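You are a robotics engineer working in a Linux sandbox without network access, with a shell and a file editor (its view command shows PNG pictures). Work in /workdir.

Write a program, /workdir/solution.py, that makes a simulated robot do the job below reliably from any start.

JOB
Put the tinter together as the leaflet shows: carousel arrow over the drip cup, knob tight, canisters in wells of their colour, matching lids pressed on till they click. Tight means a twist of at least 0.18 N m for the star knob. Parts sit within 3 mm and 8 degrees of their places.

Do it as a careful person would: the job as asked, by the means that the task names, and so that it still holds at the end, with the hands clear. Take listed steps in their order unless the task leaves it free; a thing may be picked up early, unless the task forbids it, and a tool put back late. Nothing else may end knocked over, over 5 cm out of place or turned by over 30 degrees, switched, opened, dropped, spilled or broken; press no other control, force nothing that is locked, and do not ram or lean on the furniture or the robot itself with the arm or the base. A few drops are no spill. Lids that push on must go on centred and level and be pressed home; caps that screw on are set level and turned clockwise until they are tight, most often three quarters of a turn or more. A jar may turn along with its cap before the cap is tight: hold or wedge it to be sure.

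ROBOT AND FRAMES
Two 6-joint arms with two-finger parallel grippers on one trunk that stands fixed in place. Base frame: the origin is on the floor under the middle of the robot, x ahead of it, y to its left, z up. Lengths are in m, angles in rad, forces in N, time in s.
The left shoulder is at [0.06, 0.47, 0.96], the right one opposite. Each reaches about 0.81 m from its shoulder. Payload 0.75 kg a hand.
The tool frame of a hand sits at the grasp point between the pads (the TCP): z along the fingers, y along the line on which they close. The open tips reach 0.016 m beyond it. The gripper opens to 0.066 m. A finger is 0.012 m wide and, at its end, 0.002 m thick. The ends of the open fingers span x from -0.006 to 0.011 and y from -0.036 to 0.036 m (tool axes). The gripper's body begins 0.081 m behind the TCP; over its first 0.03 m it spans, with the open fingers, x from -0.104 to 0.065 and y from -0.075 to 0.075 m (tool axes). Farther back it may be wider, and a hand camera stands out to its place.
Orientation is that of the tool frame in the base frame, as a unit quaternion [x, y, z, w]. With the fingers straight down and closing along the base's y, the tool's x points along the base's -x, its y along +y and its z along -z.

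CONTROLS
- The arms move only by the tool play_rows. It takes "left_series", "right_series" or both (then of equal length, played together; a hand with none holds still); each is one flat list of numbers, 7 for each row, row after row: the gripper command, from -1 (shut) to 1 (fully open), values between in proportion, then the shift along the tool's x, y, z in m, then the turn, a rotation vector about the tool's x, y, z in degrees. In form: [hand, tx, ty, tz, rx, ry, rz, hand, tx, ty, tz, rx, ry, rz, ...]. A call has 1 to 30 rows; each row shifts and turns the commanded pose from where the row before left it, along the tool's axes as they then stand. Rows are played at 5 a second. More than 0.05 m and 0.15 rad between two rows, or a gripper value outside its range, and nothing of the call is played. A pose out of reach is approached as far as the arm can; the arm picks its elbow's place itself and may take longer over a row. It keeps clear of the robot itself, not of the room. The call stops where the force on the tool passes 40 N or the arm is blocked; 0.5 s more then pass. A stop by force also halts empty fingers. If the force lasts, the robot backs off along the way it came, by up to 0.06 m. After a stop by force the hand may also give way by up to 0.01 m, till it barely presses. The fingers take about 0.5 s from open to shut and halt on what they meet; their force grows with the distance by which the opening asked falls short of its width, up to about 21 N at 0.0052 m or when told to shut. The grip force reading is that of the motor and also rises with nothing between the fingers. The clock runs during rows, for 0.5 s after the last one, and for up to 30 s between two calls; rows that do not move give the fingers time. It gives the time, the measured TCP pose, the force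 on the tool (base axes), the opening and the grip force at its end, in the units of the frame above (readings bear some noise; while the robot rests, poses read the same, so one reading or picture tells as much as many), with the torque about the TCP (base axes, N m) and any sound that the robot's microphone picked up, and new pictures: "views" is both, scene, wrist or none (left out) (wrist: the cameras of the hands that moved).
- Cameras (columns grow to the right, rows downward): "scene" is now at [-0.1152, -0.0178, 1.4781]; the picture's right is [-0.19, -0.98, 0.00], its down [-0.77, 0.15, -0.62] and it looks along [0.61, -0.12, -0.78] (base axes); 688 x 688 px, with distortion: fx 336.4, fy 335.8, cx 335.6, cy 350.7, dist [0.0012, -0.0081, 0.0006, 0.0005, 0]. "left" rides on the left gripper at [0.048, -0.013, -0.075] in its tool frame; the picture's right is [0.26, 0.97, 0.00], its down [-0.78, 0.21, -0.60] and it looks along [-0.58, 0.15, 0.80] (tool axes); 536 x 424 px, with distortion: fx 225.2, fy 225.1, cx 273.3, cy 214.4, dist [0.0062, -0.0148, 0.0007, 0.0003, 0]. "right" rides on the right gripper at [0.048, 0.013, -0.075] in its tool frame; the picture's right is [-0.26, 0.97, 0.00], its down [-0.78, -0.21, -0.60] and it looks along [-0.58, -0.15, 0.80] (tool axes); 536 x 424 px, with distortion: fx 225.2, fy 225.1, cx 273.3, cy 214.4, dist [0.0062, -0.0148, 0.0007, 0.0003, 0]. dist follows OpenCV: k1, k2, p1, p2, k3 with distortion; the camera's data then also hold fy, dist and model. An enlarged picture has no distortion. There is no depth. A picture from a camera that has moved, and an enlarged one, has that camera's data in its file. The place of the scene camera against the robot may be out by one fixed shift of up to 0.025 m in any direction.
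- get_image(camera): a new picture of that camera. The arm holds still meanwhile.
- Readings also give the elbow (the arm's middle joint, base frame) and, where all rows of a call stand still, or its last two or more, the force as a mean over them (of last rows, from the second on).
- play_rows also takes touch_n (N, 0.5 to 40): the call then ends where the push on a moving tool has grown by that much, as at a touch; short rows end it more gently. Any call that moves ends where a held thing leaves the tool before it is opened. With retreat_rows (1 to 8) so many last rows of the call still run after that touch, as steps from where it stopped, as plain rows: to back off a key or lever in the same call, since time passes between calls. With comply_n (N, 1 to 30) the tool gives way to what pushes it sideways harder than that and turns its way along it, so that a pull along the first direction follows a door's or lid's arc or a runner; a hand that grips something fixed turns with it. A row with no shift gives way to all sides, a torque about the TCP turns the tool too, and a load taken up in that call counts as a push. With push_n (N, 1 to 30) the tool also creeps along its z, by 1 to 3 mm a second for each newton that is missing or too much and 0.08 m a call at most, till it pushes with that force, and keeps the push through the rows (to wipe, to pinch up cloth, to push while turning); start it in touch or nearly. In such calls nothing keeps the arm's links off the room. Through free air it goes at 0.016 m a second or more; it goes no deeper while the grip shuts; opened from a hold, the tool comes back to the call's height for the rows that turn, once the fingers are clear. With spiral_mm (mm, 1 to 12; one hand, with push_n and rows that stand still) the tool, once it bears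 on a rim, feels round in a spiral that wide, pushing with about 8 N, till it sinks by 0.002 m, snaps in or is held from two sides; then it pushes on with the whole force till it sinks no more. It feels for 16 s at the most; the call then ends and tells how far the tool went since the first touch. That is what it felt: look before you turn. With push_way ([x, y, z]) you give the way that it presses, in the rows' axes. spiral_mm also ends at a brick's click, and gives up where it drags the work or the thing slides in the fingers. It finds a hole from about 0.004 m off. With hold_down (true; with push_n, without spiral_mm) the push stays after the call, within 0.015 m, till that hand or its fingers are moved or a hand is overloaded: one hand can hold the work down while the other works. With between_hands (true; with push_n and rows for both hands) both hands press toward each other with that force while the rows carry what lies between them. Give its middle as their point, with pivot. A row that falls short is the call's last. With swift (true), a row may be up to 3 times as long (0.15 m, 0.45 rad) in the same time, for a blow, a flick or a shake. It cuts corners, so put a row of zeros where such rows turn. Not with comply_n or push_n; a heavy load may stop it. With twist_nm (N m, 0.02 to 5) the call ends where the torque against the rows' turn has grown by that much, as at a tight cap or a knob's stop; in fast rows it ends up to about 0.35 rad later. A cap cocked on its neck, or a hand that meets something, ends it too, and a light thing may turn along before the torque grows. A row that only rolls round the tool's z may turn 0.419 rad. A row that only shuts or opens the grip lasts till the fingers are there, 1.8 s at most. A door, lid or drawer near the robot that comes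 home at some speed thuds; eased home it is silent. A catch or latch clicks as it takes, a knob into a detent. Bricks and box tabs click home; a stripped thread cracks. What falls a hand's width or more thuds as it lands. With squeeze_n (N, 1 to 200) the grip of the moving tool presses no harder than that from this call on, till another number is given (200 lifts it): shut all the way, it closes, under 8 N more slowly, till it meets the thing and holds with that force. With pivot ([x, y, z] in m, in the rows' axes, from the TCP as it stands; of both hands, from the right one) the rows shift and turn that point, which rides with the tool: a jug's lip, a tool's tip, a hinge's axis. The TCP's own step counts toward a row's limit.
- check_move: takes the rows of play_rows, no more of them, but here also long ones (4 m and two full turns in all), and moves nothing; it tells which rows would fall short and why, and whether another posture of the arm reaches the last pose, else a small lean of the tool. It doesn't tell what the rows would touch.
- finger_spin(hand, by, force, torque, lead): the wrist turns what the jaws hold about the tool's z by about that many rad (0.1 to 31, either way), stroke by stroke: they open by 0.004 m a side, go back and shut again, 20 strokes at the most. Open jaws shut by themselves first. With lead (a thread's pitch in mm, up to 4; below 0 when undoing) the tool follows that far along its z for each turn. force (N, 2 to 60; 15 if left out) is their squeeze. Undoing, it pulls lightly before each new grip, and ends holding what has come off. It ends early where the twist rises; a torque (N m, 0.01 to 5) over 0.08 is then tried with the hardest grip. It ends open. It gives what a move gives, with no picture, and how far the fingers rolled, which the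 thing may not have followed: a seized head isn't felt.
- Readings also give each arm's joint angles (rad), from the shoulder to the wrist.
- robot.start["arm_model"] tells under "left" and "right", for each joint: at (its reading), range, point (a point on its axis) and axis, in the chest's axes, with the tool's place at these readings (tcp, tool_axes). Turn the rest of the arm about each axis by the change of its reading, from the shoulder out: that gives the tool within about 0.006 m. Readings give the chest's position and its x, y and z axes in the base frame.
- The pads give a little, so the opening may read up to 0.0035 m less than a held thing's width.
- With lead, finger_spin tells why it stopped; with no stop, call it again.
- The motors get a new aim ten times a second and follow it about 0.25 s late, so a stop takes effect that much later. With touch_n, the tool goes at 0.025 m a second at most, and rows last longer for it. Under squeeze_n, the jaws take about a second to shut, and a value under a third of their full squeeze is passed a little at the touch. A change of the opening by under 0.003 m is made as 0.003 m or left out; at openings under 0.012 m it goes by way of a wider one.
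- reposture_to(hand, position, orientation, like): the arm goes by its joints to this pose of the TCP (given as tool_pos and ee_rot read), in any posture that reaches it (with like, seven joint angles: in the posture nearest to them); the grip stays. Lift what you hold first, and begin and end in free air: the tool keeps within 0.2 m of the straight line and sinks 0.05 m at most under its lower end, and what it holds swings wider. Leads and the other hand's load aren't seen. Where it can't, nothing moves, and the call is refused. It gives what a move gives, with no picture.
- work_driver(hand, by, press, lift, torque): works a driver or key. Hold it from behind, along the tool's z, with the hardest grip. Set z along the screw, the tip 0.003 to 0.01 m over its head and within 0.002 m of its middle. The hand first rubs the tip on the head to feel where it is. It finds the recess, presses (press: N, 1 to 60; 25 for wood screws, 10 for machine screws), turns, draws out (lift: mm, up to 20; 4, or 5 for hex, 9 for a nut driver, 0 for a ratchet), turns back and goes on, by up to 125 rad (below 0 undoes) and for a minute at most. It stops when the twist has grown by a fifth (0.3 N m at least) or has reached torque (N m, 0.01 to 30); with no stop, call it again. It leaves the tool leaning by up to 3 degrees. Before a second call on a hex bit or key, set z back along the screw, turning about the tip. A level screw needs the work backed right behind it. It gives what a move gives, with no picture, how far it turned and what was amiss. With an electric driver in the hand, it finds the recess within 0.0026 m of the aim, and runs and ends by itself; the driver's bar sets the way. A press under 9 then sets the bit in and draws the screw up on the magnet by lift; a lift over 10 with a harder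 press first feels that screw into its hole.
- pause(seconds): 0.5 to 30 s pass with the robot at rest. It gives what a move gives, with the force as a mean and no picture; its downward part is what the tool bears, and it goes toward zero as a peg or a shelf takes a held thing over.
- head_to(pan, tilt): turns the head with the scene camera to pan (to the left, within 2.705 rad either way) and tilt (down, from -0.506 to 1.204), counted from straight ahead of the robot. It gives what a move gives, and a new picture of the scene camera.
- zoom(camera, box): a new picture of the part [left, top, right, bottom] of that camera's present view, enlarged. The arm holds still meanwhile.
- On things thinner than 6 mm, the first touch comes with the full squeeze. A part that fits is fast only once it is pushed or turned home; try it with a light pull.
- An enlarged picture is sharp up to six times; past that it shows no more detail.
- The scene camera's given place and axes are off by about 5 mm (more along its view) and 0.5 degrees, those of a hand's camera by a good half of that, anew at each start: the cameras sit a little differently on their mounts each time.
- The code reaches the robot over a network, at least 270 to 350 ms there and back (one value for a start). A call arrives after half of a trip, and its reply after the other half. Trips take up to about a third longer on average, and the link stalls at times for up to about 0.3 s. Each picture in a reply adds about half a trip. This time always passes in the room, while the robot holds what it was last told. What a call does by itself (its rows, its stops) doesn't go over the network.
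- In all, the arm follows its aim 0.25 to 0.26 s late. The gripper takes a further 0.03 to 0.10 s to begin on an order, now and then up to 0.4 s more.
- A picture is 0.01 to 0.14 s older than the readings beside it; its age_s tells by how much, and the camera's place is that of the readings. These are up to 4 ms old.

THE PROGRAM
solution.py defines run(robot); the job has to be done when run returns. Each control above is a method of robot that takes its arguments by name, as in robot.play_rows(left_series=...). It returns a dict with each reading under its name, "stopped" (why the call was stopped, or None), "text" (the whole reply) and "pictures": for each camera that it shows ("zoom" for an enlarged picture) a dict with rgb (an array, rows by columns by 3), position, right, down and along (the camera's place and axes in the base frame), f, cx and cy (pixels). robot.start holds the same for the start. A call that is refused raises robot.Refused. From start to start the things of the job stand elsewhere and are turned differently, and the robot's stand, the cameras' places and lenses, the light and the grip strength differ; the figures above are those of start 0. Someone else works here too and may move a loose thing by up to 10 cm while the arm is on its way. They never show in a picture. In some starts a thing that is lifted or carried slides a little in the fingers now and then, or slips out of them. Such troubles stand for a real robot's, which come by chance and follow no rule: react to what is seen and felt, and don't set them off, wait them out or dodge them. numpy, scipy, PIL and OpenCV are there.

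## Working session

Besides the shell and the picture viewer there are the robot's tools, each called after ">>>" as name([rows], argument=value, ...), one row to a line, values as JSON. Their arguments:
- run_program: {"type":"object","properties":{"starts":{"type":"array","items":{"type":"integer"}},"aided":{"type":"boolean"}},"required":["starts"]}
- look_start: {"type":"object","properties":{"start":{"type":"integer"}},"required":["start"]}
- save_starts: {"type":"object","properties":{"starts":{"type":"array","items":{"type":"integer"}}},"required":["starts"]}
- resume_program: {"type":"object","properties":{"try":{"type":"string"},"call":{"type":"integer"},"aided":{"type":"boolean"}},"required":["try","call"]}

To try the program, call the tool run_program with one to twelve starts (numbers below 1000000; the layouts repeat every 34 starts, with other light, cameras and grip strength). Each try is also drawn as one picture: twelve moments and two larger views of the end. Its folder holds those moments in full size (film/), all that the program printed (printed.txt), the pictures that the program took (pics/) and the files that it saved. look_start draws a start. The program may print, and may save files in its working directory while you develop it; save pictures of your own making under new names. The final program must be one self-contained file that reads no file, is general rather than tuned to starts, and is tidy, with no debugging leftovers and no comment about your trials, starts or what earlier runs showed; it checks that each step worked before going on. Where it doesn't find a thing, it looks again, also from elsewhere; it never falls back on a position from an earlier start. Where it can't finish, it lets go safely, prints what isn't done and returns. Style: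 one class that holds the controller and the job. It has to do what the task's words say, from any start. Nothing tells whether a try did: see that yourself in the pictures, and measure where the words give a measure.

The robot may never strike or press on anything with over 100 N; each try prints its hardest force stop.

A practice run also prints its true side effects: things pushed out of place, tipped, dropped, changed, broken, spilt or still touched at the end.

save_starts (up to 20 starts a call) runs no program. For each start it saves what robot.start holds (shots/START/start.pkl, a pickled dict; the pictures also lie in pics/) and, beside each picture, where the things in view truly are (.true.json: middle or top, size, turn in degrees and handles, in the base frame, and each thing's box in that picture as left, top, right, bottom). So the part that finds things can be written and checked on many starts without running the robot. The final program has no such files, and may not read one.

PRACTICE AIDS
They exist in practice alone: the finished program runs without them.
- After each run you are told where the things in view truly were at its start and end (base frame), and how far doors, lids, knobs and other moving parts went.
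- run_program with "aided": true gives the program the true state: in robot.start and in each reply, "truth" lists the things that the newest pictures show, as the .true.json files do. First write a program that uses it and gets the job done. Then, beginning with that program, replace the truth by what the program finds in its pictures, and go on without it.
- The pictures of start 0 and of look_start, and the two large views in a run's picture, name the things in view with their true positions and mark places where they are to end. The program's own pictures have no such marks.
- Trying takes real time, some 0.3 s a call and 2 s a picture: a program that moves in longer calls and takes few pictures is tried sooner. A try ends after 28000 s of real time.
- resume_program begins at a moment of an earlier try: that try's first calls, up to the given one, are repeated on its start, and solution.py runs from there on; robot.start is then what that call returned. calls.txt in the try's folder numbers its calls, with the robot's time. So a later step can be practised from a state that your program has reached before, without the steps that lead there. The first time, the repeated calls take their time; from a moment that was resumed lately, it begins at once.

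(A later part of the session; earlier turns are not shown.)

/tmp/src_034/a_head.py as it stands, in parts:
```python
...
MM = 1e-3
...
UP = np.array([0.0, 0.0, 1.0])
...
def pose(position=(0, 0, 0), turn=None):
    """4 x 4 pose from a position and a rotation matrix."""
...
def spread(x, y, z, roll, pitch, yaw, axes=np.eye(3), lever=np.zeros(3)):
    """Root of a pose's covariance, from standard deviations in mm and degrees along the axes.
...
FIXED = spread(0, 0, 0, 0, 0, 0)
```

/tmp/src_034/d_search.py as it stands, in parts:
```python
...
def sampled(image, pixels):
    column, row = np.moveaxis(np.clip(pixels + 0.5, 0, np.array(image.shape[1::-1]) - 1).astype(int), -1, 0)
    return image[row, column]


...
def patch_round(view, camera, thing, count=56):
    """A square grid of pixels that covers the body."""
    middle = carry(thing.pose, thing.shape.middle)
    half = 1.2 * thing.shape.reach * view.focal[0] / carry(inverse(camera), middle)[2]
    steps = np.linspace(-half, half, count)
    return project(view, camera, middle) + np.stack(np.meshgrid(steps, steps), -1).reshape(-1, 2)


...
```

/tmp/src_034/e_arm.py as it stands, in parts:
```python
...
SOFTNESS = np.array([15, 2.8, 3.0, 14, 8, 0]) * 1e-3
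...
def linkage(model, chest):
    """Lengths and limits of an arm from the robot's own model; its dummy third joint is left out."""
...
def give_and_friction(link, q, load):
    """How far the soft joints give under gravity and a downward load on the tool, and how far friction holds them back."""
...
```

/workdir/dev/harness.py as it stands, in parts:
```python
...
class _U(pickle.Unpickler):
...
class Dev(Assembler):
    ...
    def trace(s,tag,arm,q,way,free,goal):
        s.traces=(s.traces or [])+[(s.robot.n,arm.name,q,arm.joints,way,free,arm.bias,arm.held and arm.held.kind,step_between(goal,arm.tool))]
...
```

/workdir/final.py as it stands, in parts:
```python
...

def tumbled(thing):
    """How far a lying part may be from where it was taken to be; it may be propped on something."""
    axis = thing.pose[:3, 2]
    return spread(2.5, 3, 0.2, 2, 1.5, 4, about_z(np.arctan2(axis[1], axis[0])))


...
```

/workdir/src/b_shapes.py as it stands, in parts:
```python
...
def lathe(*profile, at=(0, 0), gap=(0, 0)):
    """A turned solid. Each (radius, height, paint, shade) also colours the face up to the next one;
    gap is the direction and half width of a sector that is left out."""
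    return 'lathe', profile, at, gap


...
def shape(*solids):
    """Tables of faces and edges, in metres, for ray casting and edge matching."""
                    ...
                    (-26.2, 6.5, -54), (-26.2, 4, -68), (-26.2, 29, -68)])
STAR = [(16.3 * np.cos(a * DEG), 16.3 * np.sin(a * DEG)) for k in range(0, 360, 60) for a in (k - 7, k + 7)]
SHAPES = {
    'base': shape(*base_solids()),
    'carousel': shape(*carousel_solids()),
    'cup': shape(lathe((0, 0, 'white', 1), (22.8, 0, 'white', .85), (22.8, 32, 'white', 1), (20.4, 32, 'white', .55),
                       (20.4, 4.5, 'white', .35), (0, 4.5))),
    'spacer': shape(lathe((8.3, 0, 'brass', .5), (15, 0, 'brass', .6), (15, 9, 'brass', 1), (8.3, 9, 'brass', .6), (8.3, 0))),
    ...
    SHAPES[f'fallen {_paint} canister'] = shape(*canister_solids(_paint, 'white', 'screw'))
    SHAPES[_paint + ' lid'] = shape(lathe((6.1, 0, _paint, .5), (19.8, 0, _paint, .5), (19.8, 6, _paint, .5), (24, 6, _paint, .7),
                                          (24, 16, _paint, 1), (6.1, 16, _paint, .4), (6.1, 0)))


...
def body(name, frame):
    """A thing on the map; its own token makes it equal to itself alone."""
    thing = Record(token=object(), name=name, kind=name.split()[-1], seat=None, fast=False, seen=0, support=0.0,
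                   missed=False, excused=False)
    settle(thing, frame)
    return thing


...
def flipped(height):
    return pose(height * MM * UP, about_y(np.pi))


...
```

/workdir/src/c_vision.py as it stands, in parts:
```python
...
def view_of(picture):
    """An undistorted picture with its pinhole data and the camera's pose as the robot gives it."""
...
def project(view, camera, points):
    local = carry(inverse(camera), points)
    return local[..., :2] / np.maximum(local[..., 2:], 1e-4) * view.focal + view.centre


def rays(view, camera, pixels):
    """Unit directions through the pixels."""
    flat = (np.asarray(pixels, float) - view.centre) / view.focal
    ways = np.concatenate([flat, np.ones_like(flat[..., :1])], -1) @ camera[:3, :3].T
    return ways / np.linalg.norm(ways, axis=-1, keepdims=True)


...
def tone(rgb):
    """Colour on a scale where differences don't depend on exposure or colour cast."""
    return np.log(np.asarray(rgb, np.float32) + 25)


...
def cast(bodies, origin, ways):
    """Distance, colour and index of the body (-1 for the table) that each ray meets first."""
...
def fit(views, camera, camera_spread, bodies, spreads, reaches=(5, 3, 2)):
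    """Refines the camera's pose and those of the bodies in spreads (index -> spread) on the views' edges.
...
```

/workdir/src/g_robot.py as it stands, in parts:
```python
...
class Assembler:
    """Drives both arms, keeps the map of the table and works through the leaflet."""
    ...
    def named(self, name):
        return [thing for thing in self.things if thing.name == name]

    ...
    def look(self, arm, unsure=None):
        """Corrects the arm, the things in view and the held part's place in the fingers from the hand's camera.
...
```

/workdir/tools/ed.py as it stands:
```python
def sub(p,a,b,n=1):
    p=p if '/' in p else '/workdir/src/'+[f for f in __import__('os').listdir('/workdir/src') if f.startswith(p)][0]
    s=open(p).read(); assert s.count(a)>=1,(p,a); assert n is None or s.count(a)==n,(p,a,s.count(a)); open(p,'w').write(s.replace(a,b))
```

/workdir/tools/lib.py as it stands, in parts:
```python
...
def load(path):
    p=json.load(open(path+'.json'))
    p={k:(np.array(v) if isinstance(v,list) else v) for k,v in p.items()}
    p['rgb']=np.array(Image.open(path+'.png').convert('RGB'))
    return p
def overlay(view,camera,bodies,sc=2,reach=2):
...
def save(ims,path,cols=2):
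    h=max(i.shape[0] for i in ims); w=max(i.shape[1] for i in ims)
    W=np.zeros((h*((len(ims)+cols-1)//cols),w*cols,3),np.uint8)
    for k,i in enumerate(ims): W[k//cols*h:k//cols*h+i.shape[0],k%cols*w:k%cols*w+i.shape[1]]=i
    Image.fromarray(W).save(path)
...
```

View /tmp/m.png

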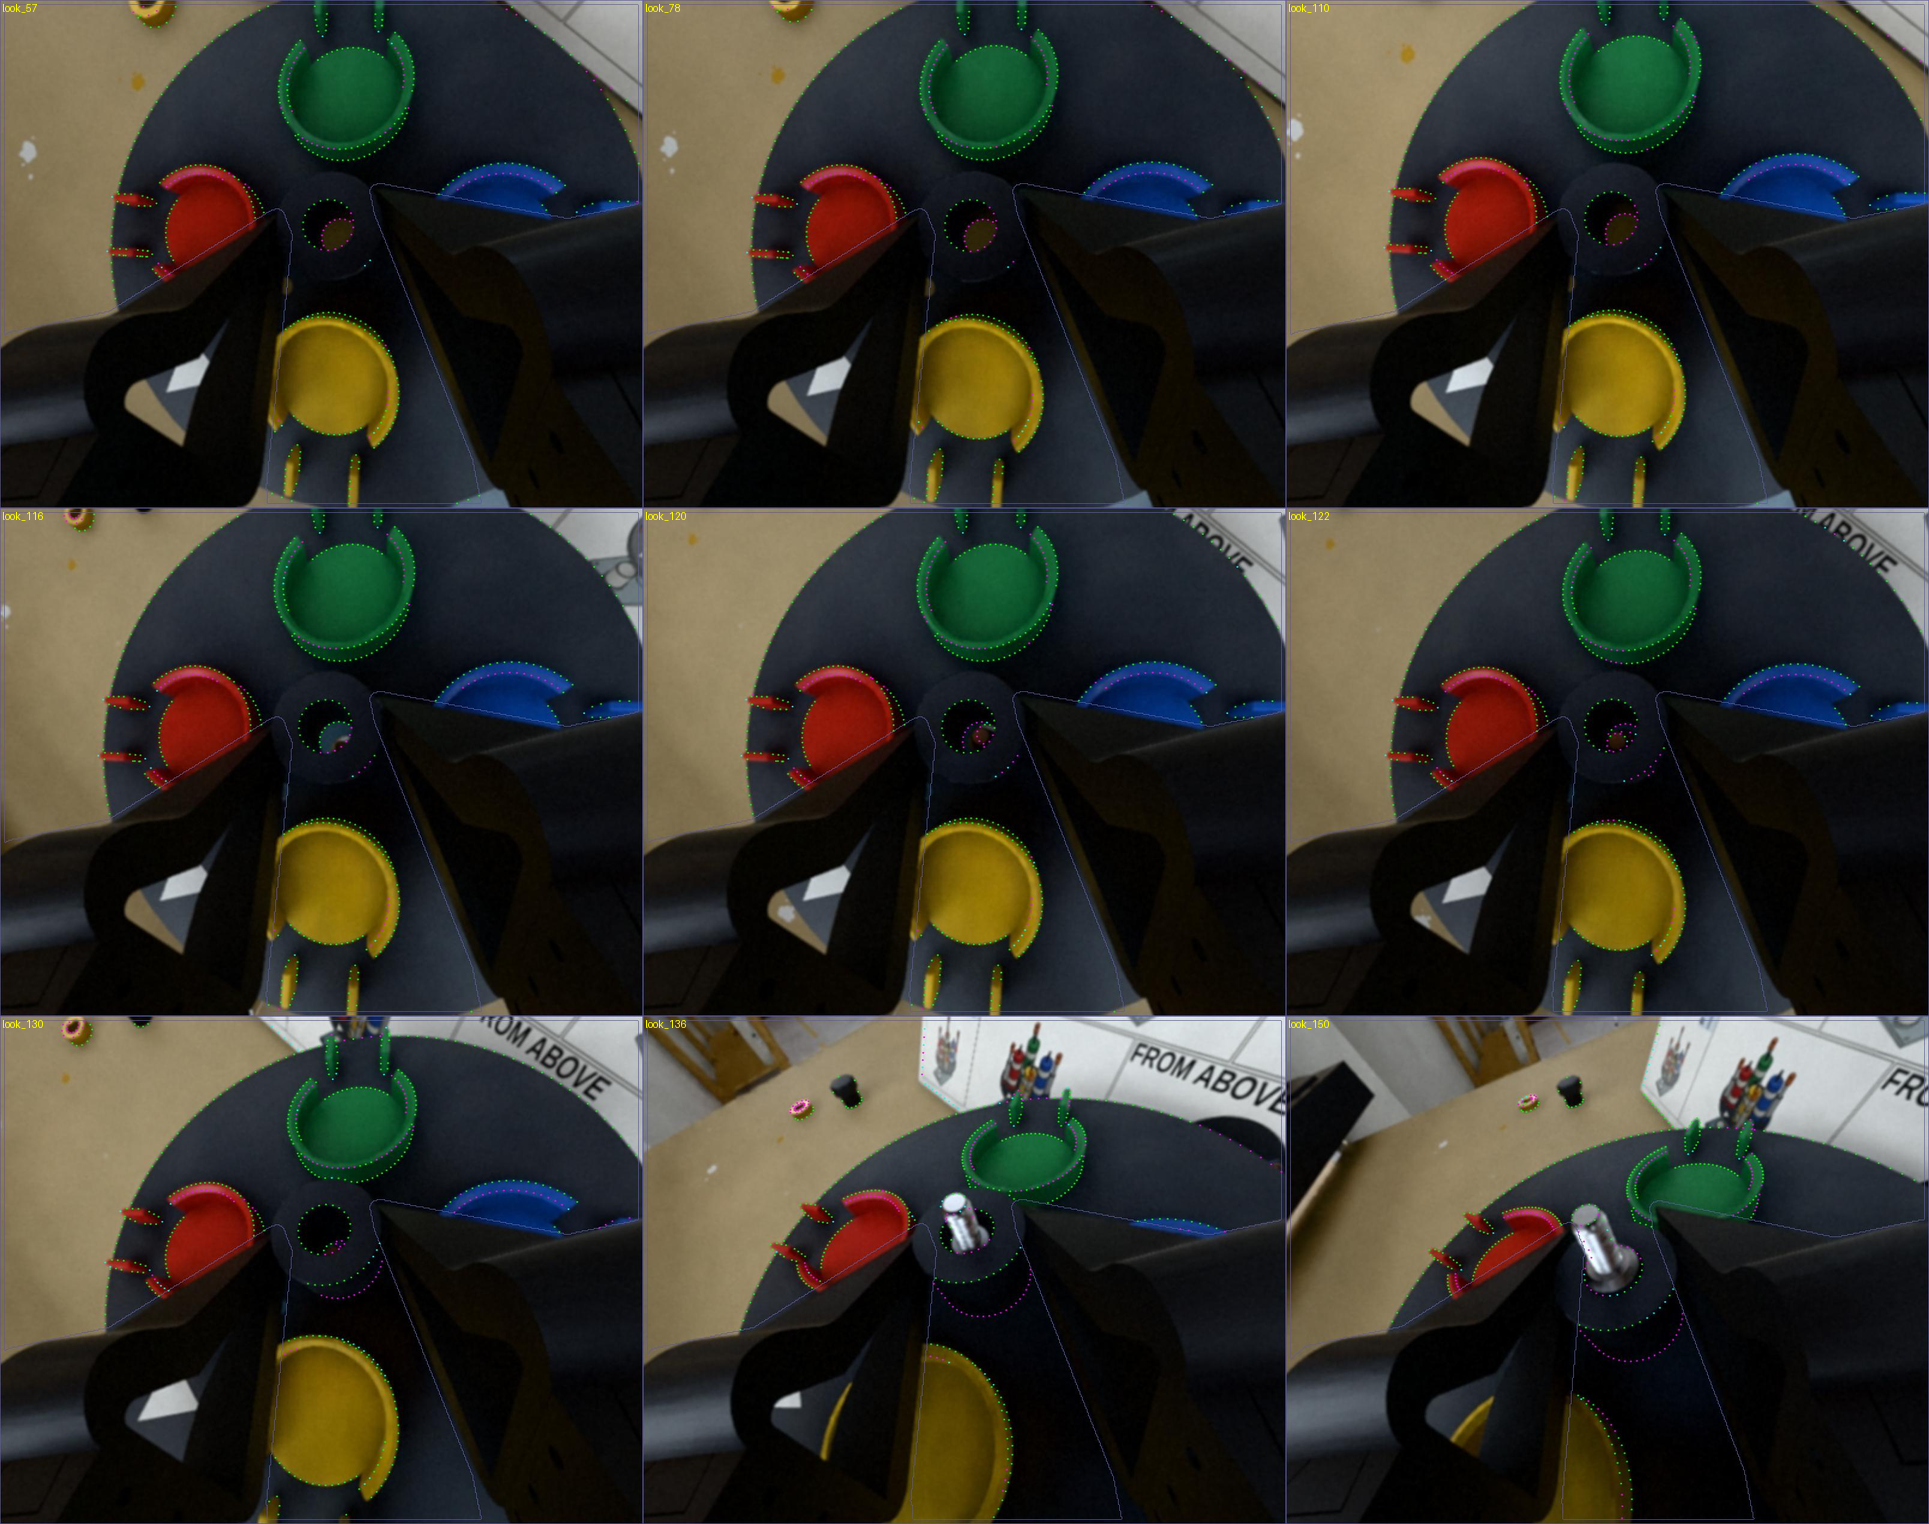

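```bash
cd /workdir && python - <<'E'
import pickle,numpy as np
np.set_printoptions(precision=3,suppress=True,linewidth=200)
log,tr=pickle.load(open('runs/035_start211/log.pkl','rb'))
for n,k,a,r in log:
    if k=='reposture_to' and (57<n<60 or 78<n<82 or 110<n<114):
        print(n,'cmd',np.array(a['like']),np.array(a['position']),'\n   got',np.array(r['right_joint angles']),r['right_tool_pos'],r['right_contact_force'],r['right_wrist_torque'],'%.1f'%r['time_s'],r['stopped'])
for t in tr:
    if 108<t[0]<140: print(t[0],'miss q',(t[3]-t[2])*1e3,'tool',t[8]*1e3)
for n,k,a,r in log:
    if k=='play_rows' and 112<n<140: print(n,r['right_contact_force'],r['right_wrist_torque'],r['right_grasp_force'],r['right_joint angles'])
E
```

```text
58 cmd [0.879 0.835 0.    0.672 0.178 0.871 2.888] [0.485 0.086 0.995] 
   got [0.874 0.997 0.    0.714 0.182 0.855 2.883] [0.4818, 0.0773, 0.8662] [1.3, 1.5, -1.4] [-0.09, 0.06, 0.04] 99.1 stopped (right hand): the arm was blocked; the commanded pose is now the measured one
59 cmd [0.878 0.884 0.    0.57  0.163 0.999 2.918] [0.483 0.081 0.987] 
   got [0.874 0.984 0.    0.597 0.164 1.004 2.909] [0.4807, 0.0756, 0.9059] [9.1, 9.9, -8.2] [0.05, -0.04, 0.04] 100.3 None
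79 cmd [0.88  0.772 0.    0.795 0.173 0.808 2.897] [0.481 0.078 0.993] 
   got [0.873 0.895 0.    0.827 0.18  0.805 2.885] [0.4791, 0.0704, 0.8947] [11.3, 12.9, -10.1] [0.01, -0.03, 0.0] 132.3 None
80 cmd [0.877 0.835 0.    0.572 0.153 1.044 2.935] [0.478 0.074 1.014] 
   got [0.874 0.873 0.    0.616 0.155 1.035 2.923] [0.4778, 0.0705, 0.9707] [-1.7, -1.4, -5.1] [0.02, -0.03, 0.03] 133.6 None
81 cmd [0.884 0.998 0.    0.971 0.264 0.468 2.783] [0.48  0.079 0.807] 
   got [0.876 1.016 0.    0.977 0.265 0.48  2.784] [0.48, 0.0718, 0.7914] [1.1, 1.5, -2.7] [-0.06, 0.08, 0.0] 135.5 None
111 cmd [0.881 0.77  0.    0.814 0.181 0.809 2.883] [0.478 0.077 0.986] 
   got [0.873 0.817 0.    0.848 0.187 0.805 2.873] [0.478, 0.0704, 0.9397] [0.3, -0.3, -5.3] [0.01, 0.0, 0.01] 176.9 None
112 cmd [0.51  0.438 0.    1.382 0.565 0.712 2.276] [ 0.542 -0.121  0.988] 
   got [0.511 0.485 0.    1.384 0.546 0.719 2.29 ] [0.5411, -0.1223, 0.9573] [5.6, 2.4, -3.6] [-0.04, 0.08, 0.01] 178.6 None
113 cmd [0.517 0.517 0.    1.443 0.637 0.62  2.184] [ 0.541 -0.117  0.929] 
   got [0.511 0.529 0.    1.452 0.632 0.625 2.185] [0.5395, -0.1218, 0.9176] [0.7, 0.3, -1.6] [-0.01, 0.08, 0.02] 179.8 None
109 miss q [-1.022  5.595  3.801 -1.593  1.245  2.397] tool [-0.676 -2.048 -5.576 -8.282  7.043 -1.98 ]
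115 miss q [ 0.328  0.692 -0.277  6.019 -1.152 -1.149] tool [ 0.005  0.725  0.136  4.374  1.465 -1.948]
117 miss q [ 0.136 -0.068  2.845  7.925 -4.497 -9.729] tool [-0.052  0.304 -0.263  2.237 -3.243  1.508]
119 miss q [ 4.724  1.502  1.788  1.913  8.042 -5.428] tool [-3.745  2.267 -1.992 -2.949  7.284 12.396]
121 miss q [ 2.773 -4.92  -7.84  -1.079  9.79   2.101] tool [-0.377  2.815  5.164  5.147 -2.372  7.182]
123 miss q [  5.757   3.314  -4.613 -10.496   0.523   7.539] tool [-1.076  2.506 -0.866 -4.791 -0.827  5.666]
125 miss q [ 2.313  0.379 -1.306  8.469 -1.963 -5.513] tool [-0.107  1.815  0.868  4.82  -2.081  0.651]
127 miss q [ -2.519   6.718  -5.103 -10.983   6.962   9.16 ] tool [ 0.462 -1.264 -3.084 -5.873  7.613  0.713]
129 miss q [ -1.251 -13.78   -8.383   2.842   3.182   8.839] tool [  2.991   1.71   11.389  16.427 -10.456  -6.694]
131 miss q [ -2.032   2.467  -6.229 -15.518   4.286  16.508] tool [ 0.933 -0.35  -0.081 -1.052  4.166  0.377]
133 miss q [ -2.017  -2.294  -5.523 -10.86    1.099  15.566] tool [ 1.635 -0.205  2.702  3.111  0.81  -2.862]
135 miss q [-1.575 -0.404 -4.495 -4.493  1.366  8.903] tool [ 1.274  0.057  1.657  4.097  1.326 -1.208]
137 miss q [ -8.922 -20.585   8.228  -4.611  20.003  20.749] tool [ 0.418 -2.317 11.511 23.459  5.751 -0.119]
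139 miss q [-11.486  -0.712  13.409  -7.168   5.989   6.353] tool [-0.896 -6.544 -3.923 -3.49  16.029 -4.585]
115 [1.0, 0.9, -1.2] [-0.05, 0.11, 0.02] 29.4 [0.511, 0.548, 0.0, 1.466, 0.665, 0.595, 2.15]
117 [0.8, 0.5, -2.1] [-0.07, 0.08, 0.01] 29.3 [0.511, 0.567, 0.0, 1.484, 0.698, 0.564, 2.105]
119 [-5.0, -2.9, -1.9] [-0.04, 0.08, 0.07] 29.1 [0.511, 0.583, 0.0, 1.484, 0.709, 0.567, 2.087]
121 [-2.0, -2.2, 4.1] [-0.09, 0.18, 0.08] 29.4 [0.51, 0.597, 0.0, 1.485, 0.742, 0.543, 2.054]
123 [4.9, 3.4, -3.9] [-0.05, 0.07, 0.06] 28.5 [0.51, 0.571, 0.0, 1.525, 0.801, 0.525, 1.991]
125 [1.7, 1.4, -0.9] [-0.03, 0.03, 0.01] 28.9 [0.501, 0.588, 0.0, 1.541, 0.887, 0.497, 1.908]
127 [0.9, -0.5, -6.1] [0.01, -0.03, -0.01] 29.3 [0.501, 0.586, 0.0, 1.529, 0.862, 0.51, 1.934]
129 [-2.5, -2.1, 6.4] [-0.08, 0.18, 0.01] 29.2 [0.503, 0.593, 0.0, 1.534, 0.932, 0.487, 1.874]
131 [6.0, 3.2, -5.6] [-0.08, -0.03, 0.0] 29.1 [0.475, 0.586, 0.0, 1.627, 1.389, 0.473, 1.396]
133 [-0.6, -1.4, 0.7] [-0.04, 0.05, 0.02] 28.3 [0.461, 0.616, 0.0, 1.66, 1.646, 0.501, 1.121]
135 [-0.2, 0.4, -0.8] [-0.06, 0.06, -0.01] 29.2 [0.433, 0.703, 0.0, 1.695, 2.019, 0.66, 0.712]
137 [-18.5, -17.1, 14.1] [-0.44, 0.8, 0.21] 29.3 [0.387, 0.768, 0.0, 1.616, 1.895, 0.817, 0.745]
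139 [-11.1, -9.8, 1.0] [-0.11, 0.11, 0.01] 28.5 [0.368, 0.801, 0.0, 1.566, 1.815, 0.876, 0.785]
```

```bash
cd /workdir && for d in runs/02[3-9]* runs/03[1-5]*; do [ -f $d/trace.txt ] && grep -h "carousel.*lean/heading\|PECK carousel\|held up" $d/trace.txt | cut -d' ' -f3- | sed 's/PECK carousel//; s/lean.heading//' | tr -s ' ' | head -9 | tr '\n' ';' | cut -c1-420 | sed "s|^|${d#runs/} |"; done
```

```text
023_start114 carousel right [40.0 80.0] 80.00 cost 1.67 1.33 final; 55.00 0 [1.1 -2.7 48.3 3.1 -2.2 -2.1]; 36.00 0 [0.7 -1.1 35.6 -33.4 -4.9 13.1]; 36.00 1 [0.6 -2.5 29.5 -85.3 19.3 36.8]; 6.60 0 [0.3 -1.1 2.1 -8.0 -1.3 8.3];
023_start115 carousel left [40.0 290.0] 290.00 cost 1.26 1.47 final; 55.00 0 [0.1 -0.6 48.7 0.5 0.5 1.5]; 36.00 0 [0.1 0.1 33.6 27.4 11.7 7.6]; 36.00 1 [-0.5 -1.0 34.0 42.8 14.8 12.4]; 36.00 2 [0.2 -0.7 33.6 27.3 5.0 15.0]; 36.00 3 [0.6 -1.8 34.3 40.5 6.5 19.9]; 36.00 4 [-1.1 -0.2 29.3 -7.0 -6.2 3.9]; 6.60 0 [0.5 -0.2 0.6 0.5 -2.7 0.7];
023_start116 carousel left [30.0 300.0] 300.00 cost 1.13 1.46 final; 55.00 0 [1.4 -1.5 47.3 -1.0 -1.7 -6.3]; 36.00 0 [-0.0 1.3 26.2 9.8 2.6 -1.0]; 6.60 0 [-0.1 0.3 -0.1 5.1 -2.8 0.0];
027_start105 carousel left [30.0 300.0] 300.00 cost 1.03 1.51 final; 55.00 0 [0.0 -0.8 48.9 -0.5 -3.6 -5.2]; 36.00 0 [0.4 0.1 34.2 31.7 19.7 -1.1]; 36.00 1 [0.9 0.1 34.9 16.4 7.1 2.1]; 36.00 2 [1.6 0.4 35.7 -3.4 -8.1 -0.1]; 36.00 3 [0.6 -1.7 36.2 4.3 -0.6 -1.2]; 36.00 4 [-0.4 -0.7 34.9 -4.4 -5.3 -4.9]; 36.00 5 [1.4 0.0 35.4 -1.8 -2.2 1.2]; 36.00 6 [1.3 -1.5 36.4 15.9 4.0 6.7];
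027_start139 carousel left [30.0 300.0] 300.00 cost 1.03 1.52 final; 55.00 0 [-0.8 -0.1 45.7 4.8 4.1 -7.4]; 36.00 0 [0.3 0.2 27.7 2.6 0.2 -4.2]; 6.60 0 [-0.3 0.3 -0.0 3.5 -1.2 0.5];
031_start117 carousel left [30.0 250.0] 250.00 cost 1.02 0.99 [360.0 80.0 740.0];carousel right [30.0 80.0] 80.00 cost 1.15 1.23 final; 55.00 0 [-0.4 -0.7 48.6]; 36.00 0 [0.5 -0.2 30.2]; 6.60 0 [0.1 0.1 1.0];
031_start118 carousel left [30.0 260.0] 260.00 cost 1.05 0.99 [360.0 80.0 740.0];carousel right [30.0 80.0] 80.00 cost 1.17 1.23 final; 55.00 0 [1.6 -3.0 47.9]; 36.00 0 [0.5 -1.5 29.4]; 6.60 0 [-0.2 -0.3 0.4];
033_start119 carousel left [40.0 280.0] 280.00 cost 1.21 1.55 final; 55.00 0 [1.3 -0.9 48.9]; 36.00 0 [-0.6 0.8 30.1]; 6.60 0 [0.4 -0.5 0.6];
033_start120 carousel left [40.0 290.0] 290.00 cost 1.18 1.43 final; 55.00 0 [-1.7 -1.8 48.3]; 36.00 0 [-0.2 0.1 33.4]; 36.00 1 [1.0 -0.2 34.6]; 36.00 2 [1.7 -1.1 35.4]; 36.00 3 [0.1 -0.4 33.5]; 6.60 0 [-0.5 -0.1 1.3];
035_start210 carousel left [30.0 300.0] 300.00 cost 1.02 1.48 final; 55.00 0 [0.8 0.1 48.2]; 36.00 0 [0.9 -0.6 35.5]; 36.00 1 [-0.4 0.1 29.4]; 6.60 0 [-0.2 0.1 0.1];
035_start211 carousel right [40.0 60.0] 60.00 cost 2.18 1.40 final;MISHAP the right arm was held up: stopped (right hand): the arm was blocked; the commanded pose is now the measured one;MISHAP in withdrawing the right arm was held up: None;carousel right [40.0 60.0] 60.00 cost 1.74 1.40 final;MISHAP the right arm was held up: None;carousel right [40.0 60.0] 60.00 cost 1.74 1.40 final; 55.00 0 [-1.9 2.0 48.7]; 36.00 0 [2.4 1.9 35
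035_start212 carousel right [40.0 50.0] 50.00 cost 2.89 1.50 final; 55.00 0 [-4.0 2.4 46.8]; 36.00 0 [-0.6 1.3 33.5]; 36.00 1 [-1.2 0.7 28.0]; 6.60 0 [-0.2 0.5 0.6];
035_start213 carousel left [40.0 280.0] 280.00 cost 1.17 1.55 final; 55.00 0 [-0.2 -1.0 45.0]; 36.00 0 [-0.4 -0.6 28.6]; 6.60 0 [-0.6 -0.6 -0.3];
```

```bash
cd /workdir && cat > /tmp/tq.py <<'E'
exec(open('/workdir/dev/harness.py').read())
start=pickle.load(open('/workdir/shots/0/start.pkl','rb'))
links={n:linkage(start['arm_model'][n],np.array(start['chest position'])) for n in('left','right')}
for run in sorted(glob.glob('/workdir/runs/02[3-9]*')+glob.glob('/workdir/runs/03[1-5]*')):
    if not os.path.exists(run+'/log.pkl'): continue
    log,tr=pickle.load(open(run+'/log.pkl','rb')); prev=None; out=[]
    for n,k,a,r in log:
        if 'time_s' not in r: continue
        if k=='reposture_to' and prev and n<250:
            h=a['hand']; w=r[h+'_gripper_width']
            if .033<w<.037 and r[h+'_grasp_force']>10:
                q=np.delete(r[h+'_joint angles'],2); q0=np.delete(prev[h+'_joint angles'],2); c=np.delete(a['like'],2)
                t=[give_and_friction(links[h],x,3.7)[0][1]/SOFTNESS[1] for x in (q0,q)]
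                out.append('%s %.2f>%.2f d%+.2f lag%.0f'%(h[0],*t,c[1]-q0[1],(q[1]-c[1])*1e3))
        prev=r
    print(run[14:],' | '.join(out[:7]))
E
python /tmp/tq.py
```

```text
023_start102 
023_start114 r 12.06>11.90 d-0.17 lag51 | r 11.90>9.30 d-0.49 lag41 | r 9.30>9.49 d+0.08 lag12
023_start115 l 9.34>9.07 d-0.20 lag44 | l 9.07>11.82 d+0.39 lag15 | l 11.82>11.82 d-0.01 lag14
023_start116 l 8.86>8.60 d-0.19 lag42 | l 8.60>11.94 d+0.53 lag15 | l 11.94>11.97 d-0.01 lag16
026_start114 
027_start105 l 9.69>9.34 d-0.24 lag43 | l 9.34>11.92 d+0.46 lag13 | l 11.92>11.98 d-0.00 lag18
027_start139 l 9.69>9.35 d-0.24 lag43 | l 9.35>11.93 d+0.46 lag16 | l 11.93>11.98 d-0.01 lag18
031_start117 l 10.10>8.93 d-0.16 lag43 | r 11.51>11.32 d-0.19 lag49 | r 11.32>10.52 d-0.19 lag49 | r 10.52>10.56 d+0.01 lag16
031_start118 l 10.75>8.37 d-0.42 lag42 | l 8.37>8.51 d+0.08 lag10 | r 11.52>11.34 d-0.18 lag49 | r 11.34>10.63 d-0.18 lag50 | r 10.63>10.65 d+0.01 lag15
032_start0 
032_start2 
033_start119 l 8.16>7.65 d-0.31 lag37 | l 7.65>12.03 d+0.73 lag18
033_start120 l 8.96>8.49 d-0.29 lag40 | l 8.49>11.81 d+0.53 lag16 | l 11.81>11.85 d-0.00 lag20
035_start210 l 9.08>8.70 d-0.26 lag42 | l 8.70>11.97 d+0.55 lag14 | l 11.97>12.05 d+0.02 lag14
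035_start211 r 12.19>12.24 d-0.18 lag162 | r 12.24>12.23 d-0.11 lag100 | r 12.00>11.98 d-0.20 lag123 | r 11.98>11.94 d-0.06 lag38 | r 11.94>12.03 d+0.12 lag18 | r 11.97>11.80 d-0.20 lag47 | r 11.80>9.94 d-0.38 lag47
035_start212 r 12.22>12.14 d-0.16 lag54 | r 12.14>9.80 d-0.54 lag45 | r 9.80>9.94 d+0.07 lag15
035_start213 l 8.44>7.99 d-0.29 lag37 | l 7.99>11.96 d+0.63 lag16 | l 11.96>11.96 d-0.03 lag28
```

```bash
cd /workdir && cat > dev/replay.py <<'E'
"""Offline access to the looks of a dev run."""
exec(open('/workdir/dev/harness.py').read())
def pics_of(run):
    fs=sorted((f[:-4] for f in glob.glob(run+'/pics/*.png') if not f.split('/')[-1].startswith('000')),key=lambda f:int(f.split('/')[-1].split('_')[0]))
    calls=[e[0] for e in pickle.load(open(run+'/log.pkl','rb'))[0] if e[1] in('get_image','zoom')]
    return dict(zip(calls,fs[-len(calls):]))
class Fake:
    def __init__(s): s.n=0; s.last={'time_s':0}
    def get_image(s,camera): return {'pictures':{camera:s.pic}}
def looks(run,wanted=None):
    run='/workdir/runs/'+run; pics=pics_of(run); f=open(run+'/looks.pkl','rb')
    while True:
        try: n,name,unsure,things,arms=_U(f).load()
        except EOFError: return
        if wanted is None or n in wanted:
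            job=Assembler.__new__(Assembler); job.robot=Fake(); job.looked=lambda *a:None; job.say=lambda *a:None
            job.things,job.arms,job.last_seen,job.doubted=things,arms,{},[]
            job.robot.pic=load(pics[n]); job.file=pics[n]
            yield n,job,[a for a in arms if a.name==name][0],unsure
E
cat > /tmp/v.py <<'E'
exec(open('/workdir/dev/replay.py').read())
ims=[]
for n,job,arm,_ in looks('035_start210',[741,743,748]):
    rgb=job.robot.pic['rgb']; lid=job.named('green lid')[0]; v=view_of(job.robot.pic)
    c=project(v,arm.tool@arm.mount,lid.pose[:3,3]+.012*UP).astype(int)
    crop=rgb[c[1]-75:c[1]+75,c[0]-75:c[0]+75]; ims.append(cv2.resize(crop,None,fx=4,fy=4,interpolation=cv2.INTER_CUBIC))
    if n==748: print(crop[10:80:2,75].tolist())
save(ims,'/tmp/m.png',3)
E
python /tmp/v.py
```

```text
[[131, 115, 91], [130, 115, 91], [127, 111, 87], [114, 116, 91], [65, 109, 80], [61, 119, 90], [44, 113, 72], [50, 119, 78], [63, 126, 93], [64, 125, 93], [65, 126, 93], [64, 127, 93], [65, 126, 95], [63, 125, 92], [62, 125, 93], [62, 125, 94], [62, 124, 91], [63, 126, 93], [64, 127, 94], [31, 96, 60], [8, 76, 37], [7, 76, 37], [6, 74, 35], [12, 75, 37], [13, 43, 11], [29, 32, 3], [30, 30, 2], [57, 51, 29], [118, 106, 83], [116, 104, 82], [116, 105, 82], [114, 102, 80], [117, 105, 82], [114, 101, 78], [115, 102, 79]]
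```

View /tmp/m.png

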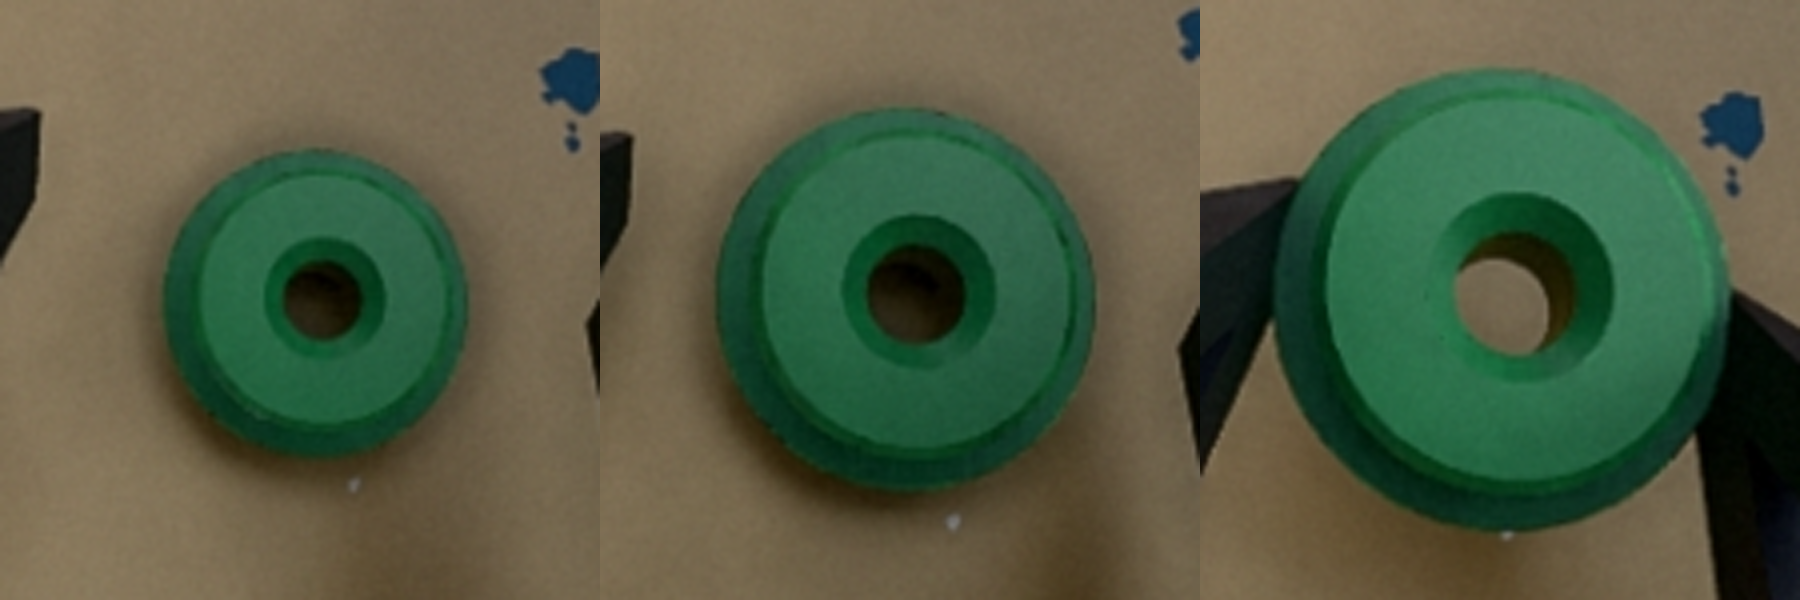

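```bash
cd /workdir && python - <<'E'
exec(open('tools/ed.py').read())
sub('b_','''    SHAPES[_paint + ' lid'] = shape(lathe((6.1, 0, _paint, .5), (19.8, 0, _paint, .5), (19.8, 6, _paint, .5), (24, 6, _paint, .7),
                                          (24, 16, _paint, 1), (6.1, 16, _paint, .4), (6.1, 0)))
''','''    SHAPES[_paint + ' lid'] = shape(lathe(*((r, z, _paint, shade) for r, z, shade in LID)))
''')
sub('b_','''STAR = [''','''LID = [(6.1, 3, .6), (9.1, 0, 1), (18.5, 0, .6), (19.8, 2.5, .6), (19.8, 6, .65), (24, 6, .7), (24, 16, 1), (6.1, 16, .4), (6.1, 3, .4)]
STAR = [''')
sub('d_','''def tumbled(thing):''','''def best_side(view, camera, known, thing):
    """The pose of a body, as it is or turned over, that more of its edges bear out."""
    over, trials = thing.pose @ flipped(2 * thing.shape.half[2] / MM), []
    for frame in (thing.pose, over):
        trial = body(thing.name, frame)
        fit([view], camera, FIXED, known + [trial], {len(known): spread(2, 2, 3, 0, 0, 0)}, (5, 3, 2))
        trials.append((trial.seen * (trial.support - 0.3), frame))
    print([round(t[0]) for t in trials], end=' ')  # dev
    return max(trials, key=lambda trial: trial[0])[1]


def tumbled(thing):''')
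E
cat > /tmp/v.py <<'E'
exec(open('/workdir/dev/replay.py').read())
for run in ['035_start210','035_start212','035_start213']:
  L=open('/workdir/runs/%s/trace.txt'%run).read().splitlines(); want={}
  for i,l in enumerate(L):
    if 'lean/heading' in l:
        name=l.split(' ',2)[2].split(' left lean')[0].split(' right lean')[0]
        if name.split()[-1] in('lid','knob','cup'):
            for m in [m for m in L[i:i+8] if '    look' in m][:2]: want[int(m.split()[0])]=name
  for n,job,arm,_ in looks(run,want):
    if n>800 or arm.held or not job.named(want[n]): continue
    view,cam=job.look(arm); part=job.named(want[n])[0]
    print(run[-3:],n,part.name,part.seen,'%.2f'%part.support,end=' ')
    f=best_side(view,cam,[t for t in job.things if t is not part],part); print('' if f is part.pose else 'FLIP',end='\n' if n%2 else ' | ')
E
python /tmp/v.py
```

```text
210 14 cup 121 1.00 [85, 30]  | 210 16 cup 142 1.00 [99, 36]  | 210 44 blue lid 67 0.76 [30, 15]  | 210 46 blue lid 84 0.79 [41, 13]  | 210 138 knob 24 1.00 [17, 3]  | 210 140 knob 30 0.93 [19, 2]  | 210 541 green lid 66 0.67 [28, 6] 
210 543 green lid 77 0.69 [34, 15] 
210 567 green lid 65 0.49 [31, 8] 
210 569 green lid 82 0.65 [31, 18] 
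210 587 red lid 64 0.75 [29, 16] 
210 589 red lid 76 0.72 [32, 12] 
210 635 blue lid 64 0.86 [36, 11] 
210 637 blue lid 74 0.93 [47, 15] 
210 675 yellow lid 64 0.80 [32, 19] 
210 677 yellow lid 79 0.76 [36, 21] 
210 741 green lid 64 0.73 [30, 11] 
210 743 green lid 80 0.64 [29, 4] 
210 790 green lid 42 0.71 [27, 10]  | 210 792 green lid 50 0.62 [19, 8]  | 212 13 cup 99 1.00 [69, 25] 
212 15 cup 123 1.00 [86, 33] 
212 67 blue lid 64 0.81 [33, 21] 
212 69 blue lid 79 0.80 [39, 19] 
212 209 knob 24 0.50 [4, 1] 
212 211 knob 30 0.40 [1, 0] 
212 234 knob 24 0.17 [3, 3]  | 212 254 knob 24 0.79 [11, 3]  | 212 256 knob 30 0.73 [14, -2]  | 212 593 green lid 65 0.75 [30, 12] 
212 595 green lid 81 0.74 [36, 18] 
212 635 red lid 65 0.80 [34, 13] 
212 637 red lid 80 0.76 [37, 18] 
212 684 blue lid 65 0.82 [34, 22]  | 212 686 blue lid 80 0.84 [43, 28]  | 212 723 yellow lid 64 0.75 [32, 20] 
212 725 yellow lid 81 0.75 [37, 25] 
213 15 cup 103 1.00 [72, 27] 
213 17 cup 128 0.98 [88, 36] 
213 49 red lid 64 0.80 [32, 18] 
213 51 red lid 81 0.77 [38, 19] 
213 132 knob 20 0.00 [-6, -6] FLIP | 213 141 knob 24 1.00 [17, 5] 
213 143 knob 30 0.97 [20, 5] 
213 510 green lid 65 0.78 [33, 12]  | 213 512 green lid 81 0.79 [40, 22]  | 213 535 green lid 65 0.65 [28, 11] 
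213 537 green lid 74 0.74 [33, 14] 
213 574 red lid 66 0.77 [31, 12]  | 213 576 red lid 79 0.77 [37, 13]  | 213 621 blue lid 66 0.91 [40, 15] 
213 623 blue lid 82 0.91 [50, 25] 
213 658 yellow lid 64 0.77 [32, 19]  | 213 660 yellow lid 81 0.77 [39, 26]  | 
```

```bash
cd /workdir && python - <<'E'
import re
p='src/d_search.py'; s=open(p).read()
a=s.index('def best_side'); b=s.index('def tumbled')
s=s[:a]+'''def turned_over(thing):
    return thing.pose @ flipped(2 * thing.shape.half[2] / MM)


def other_side_shows(view, camera, thing):
    """About 0 where the picture shows a body shaded as it stands on the map, and 1 where as it would be if turned over."""
    pixels = patch_round(view, camera, thing, 80)
    _, (this, that), owners = zip(*(cast([body(thing.name, frame)], camera[:3, 3], rays(view, camera, pixels))
                                    for frame in (thing.pose, turned_over(thing))))
    inside = cv2.erode(np.uint8(np.min(owners, 0) == 0).reshape(80, 80), None).ravel() > sampled(view.blind, pixels)
    if inside.sum() < 50:
        return 0.0
    seen, other = ((tone(rgb) - tone(this))[inside] for rgb in (sampled(view.rgb, pixels), that))
    return np.sum(seen * (other - other.mean(0))) / np.sum((other - other.mean(0)) ** 2)


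'''+s[b:]
open(p,'w').write(s)
E
cat > /tmp/v.py <<'E'
exec(open('/workdir/dev/replay.py').read())
for run in ['035_start210','035_start212','035_start213']:
  L=open('/workdir/runs/%s/trace.txt'%run).read().splitlines(); want={}
  for i,l in enumerate(L):
    if 'lean/heading' in l:
        name=l.split(' ',2)[2].split(' left lean')[0].split(' right lean')[0]
        if name.split()[-1] in('lid',):
            for m in [m for m in L[i:i+8] if '    look' in m][:2]: want[int(m.split()[0])]=name
  for n,job,arm,_ in looks(run,want):
    if n>800 or arm.held or not job.named(want[n]): continue
    view,cam=job.look(arm); part=job.named(want[n])[0]
    print(run[-3:],n,part.name,'%.2f'%other_side_shows(view,cam,part),end=' ')
    part.pose=turned_over(part); job.look(arm); print('(%.2f %.2f)'%(other_side_shows(view,cam,part),part.support),end=' | ')
  print()
ims=[]
for run,ns in (('035_start212',[209,211,234,254]),('035_start213',[132,141])):
  for n,job,arm,_ in looks(run,ns):
    view,cam=job.look(arm); part=job.named('knob')[0]; c=project(view,cam,part.pose[:3,3]+.02*UP).astype(int)
    im=overlay(view,cam,job.things,3); ims.append(im[max(3*c[1]-240,0):3*c[1]+240,3*c[0]-240:3*c[0]+240])
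save(ims,'/tmp/m.png',3)
E
python /tmp/v.py; grep -v "survey\|travel\|above\|PECK" runs/035_start212/trace.txt | sed -n '/^20[0-9] .*knob/,/^26[0-9] /p' | cut -c1-200 | head -40
```

```text
210 44 blue lid -0.00 (0.99 0.23) | 210 46 blue lid 0.06 (0.93 0.16) | 210 541 green lid 0.04 (0.96 0.24) | 210 543 green lid 0.04 (0.94 0.17) | 210 567 green lid 0.07 (0.86 0.20) | 210 569 green lid 0.05 (0.88 0.16) | 210 587 red lid 0.06 (0.93 0.20) | 210 589 red lid 0.07 (0.91 0.16) | 210 635 blue lid 0.08 (0.92 0.27) | 210 637 blue lid 0.07 (0.93 0.16) | 210 675 yellow lid 0.07 (0.93 0.46) | 210 677 yellow lid 0.03 (0.97 0.26) | 210 741 green lid 0.81 (0.16 0.25) | 210 743 green lid 0.89 (0.10 0.16) | 210 790 green lid 0.74 (0.24 0.40) | 210 792 green lid 0.71 (0.22 0.27) | 
212 67 blue lid 0.01 (0.98 0.21) | 212 69 blue lid -0.01 (0.98 0.17) | 212 593 green lid 0.05 (0.96 0.14) | 212 595 green lid 0.02 (0.97 0.17) | 212 635 red lid 0.00 (1.00 0.20) | 212 637 red lid 0.07 (0.92 0.14) | 212 684 blue lid 0.04 (0.95 0.22) | 212 686 blue lid 0.03 (0.95 0.19) | 212 723 yellow lid 0.02 (0.99 0.46) | 212 725 yellow lid 0.03 (0.98 0.46) | 
213 49 red lid 0.02 (0.99 0.20) | 213 51 red lid 0.04 (0.97 0.17) | 213 510 green lid -0.01 (1.01 0.22) | 213 512 green lid 0.00 (0.96 0.15) | 213 535 green lid -0.00 (0.97 0.18) | 213 537 green lid 0.02 (0.92 0.14) | 213 574 red lid 0.09 (0.88 0.18) | 213 576 red lid 0.01 (0.97 0.13) | 213 621 blue lid 0.06 (0.94 0.27) | 213 623 blue lid 0.05 (0.93 0.21) | 213 658 yellow lid 0.02 (0.98 0.45) | 213 660 yellow lid 0.02 (0.97 0.47) | 
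205 t303 knob left lean/heading [30.0 240.0] 240.00 cost 0.85 0.95 [0.0 0.0 1.0 340.0 60.0 740.0]
209 t313     look [1.0 1.2 -1.3 -6.7 4.7 -3.7] 
211 t315     look [0.7 -0.3 -1.1 2.5 3.8 -5.1] [('knob', 30, 0.4)]
213 t319   width 30.4 miss [1.4 0.7 -1.2 0.9 -5.7 0.5] 30 0.40
214 t319     look [0.0 0.0 0.0 0.0 0.0 0.0] held 21 0.14 [-0.1 0.4 0.0 -0.2 -0.1 1.9] 
216 t322     look [0.0 0.0 0.0 0.0 0.0 0.0] held 21 0.14 [-0.1 -0.0 -0.0 0.1 -0.0 1.0] 
220 t326     look [1.2 -1.3 -0.4 6.0 -7.6 -2.2] held 21 0.14 [-0.3 -0.4 -2.9 0.1 -0.0 0.5] [('base', 23, 0.39)]
222 t329     look [-0.1 -0.0 -0.1 0.1 0.2 -0.2] held 22 0.14 [-0.0 -0.0 0.1 -0.0 0.0 0.3] 
224 t331     look [0.0 0.0 -0.0 0.1 0.0 0.0] held 22 0.05 [-0.0 -0.0 0.1 0.0 -0.0 0.1] 
224 t331   seen [-0.7 1.5 -1.7 4.1 -1.0 -3.3]
228 t336     look [0.7 -2.4 -0.6 6.0 2.4 4.4] [('base', 38, 0.37), ('green canister', 26, 0.08)]
228 t336   left [-0.1 -0.0 -0.2 0.0 -0.7 0.5] 24 0.50
228 t336 == checkpoint 3
228 t336 knob right lean/heading [20.0 100.0] 60.00 cost 1.88 1.35 final
234 t346     look [0.6 0.3 -0.5 0.2 0.1 -0.4] [('base', 74, 0.43), ('knob', 24, 0.17)]
234 t346 MISHAP the knob is not where it was
241 t353   seek knob (np.float64(0.31), [0.336, 0.063, 0.74], np.float64(1.0)) (np.float64(0.2), [0.323, 0.057, 0.752], np.float64(0.1)) (np.float64(0.2), [0.339, 0.063, 0.767], np.float64(-1.0)) (np.
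241 t353 == checkpoint 3
244 t361     look [-4.6 4.5 3.2 -6.3 -7.2 -0.3] 
244 t361   seek knob
247 t366     look [-0.0 0.5 0.2 -5.0 1.8 2.2] 
247 t366   seek knob
251 t374     look [0.3 -0.3 -0.4 -1.4 -0.1 -0.7] 
251 t374   seek knob (np.float64(0.16), [0.336, 0.063, 0.74], np.float64(1.0)) (np.float64(0.14), [0.343, 0.077, 0.752], np.float64(0.1)) (np.float64(0.13), [0.334, 0.049, 0.753], np.float64(0.2)) (np
251 t374 knob right lean/heading [20.0 20.0] 60.00 cost 1.88 1.35 final
254 t380     look [-0.3 0.3 -0.1 -0.2 0.1 0.1] [('base', 81, 0.4)]
256 t382     look [-0.2 -0.0 -0.3 -0.1 0.2 0.3] 
258 t386   width 30.3 miss [0.7 0.5 0.5 1.8 -2.1 -2.0] 30 0.73
259 t386     look [0.0 -0.0 0.0 0.0 0.0 -0.0] held 24 0.58 [0.0 -0.4 -0.1 0.4 0.0 -5.6] [('green canister', 43, 0.4)]
261 t388     look [0.1 -0.0 0.2 -0.2 -0.4 0.1] held 24 0.67 [-0.0 -0.0 -0.1 0.1 -0.1 -8.3] [('base', 38, 0.45)]
```

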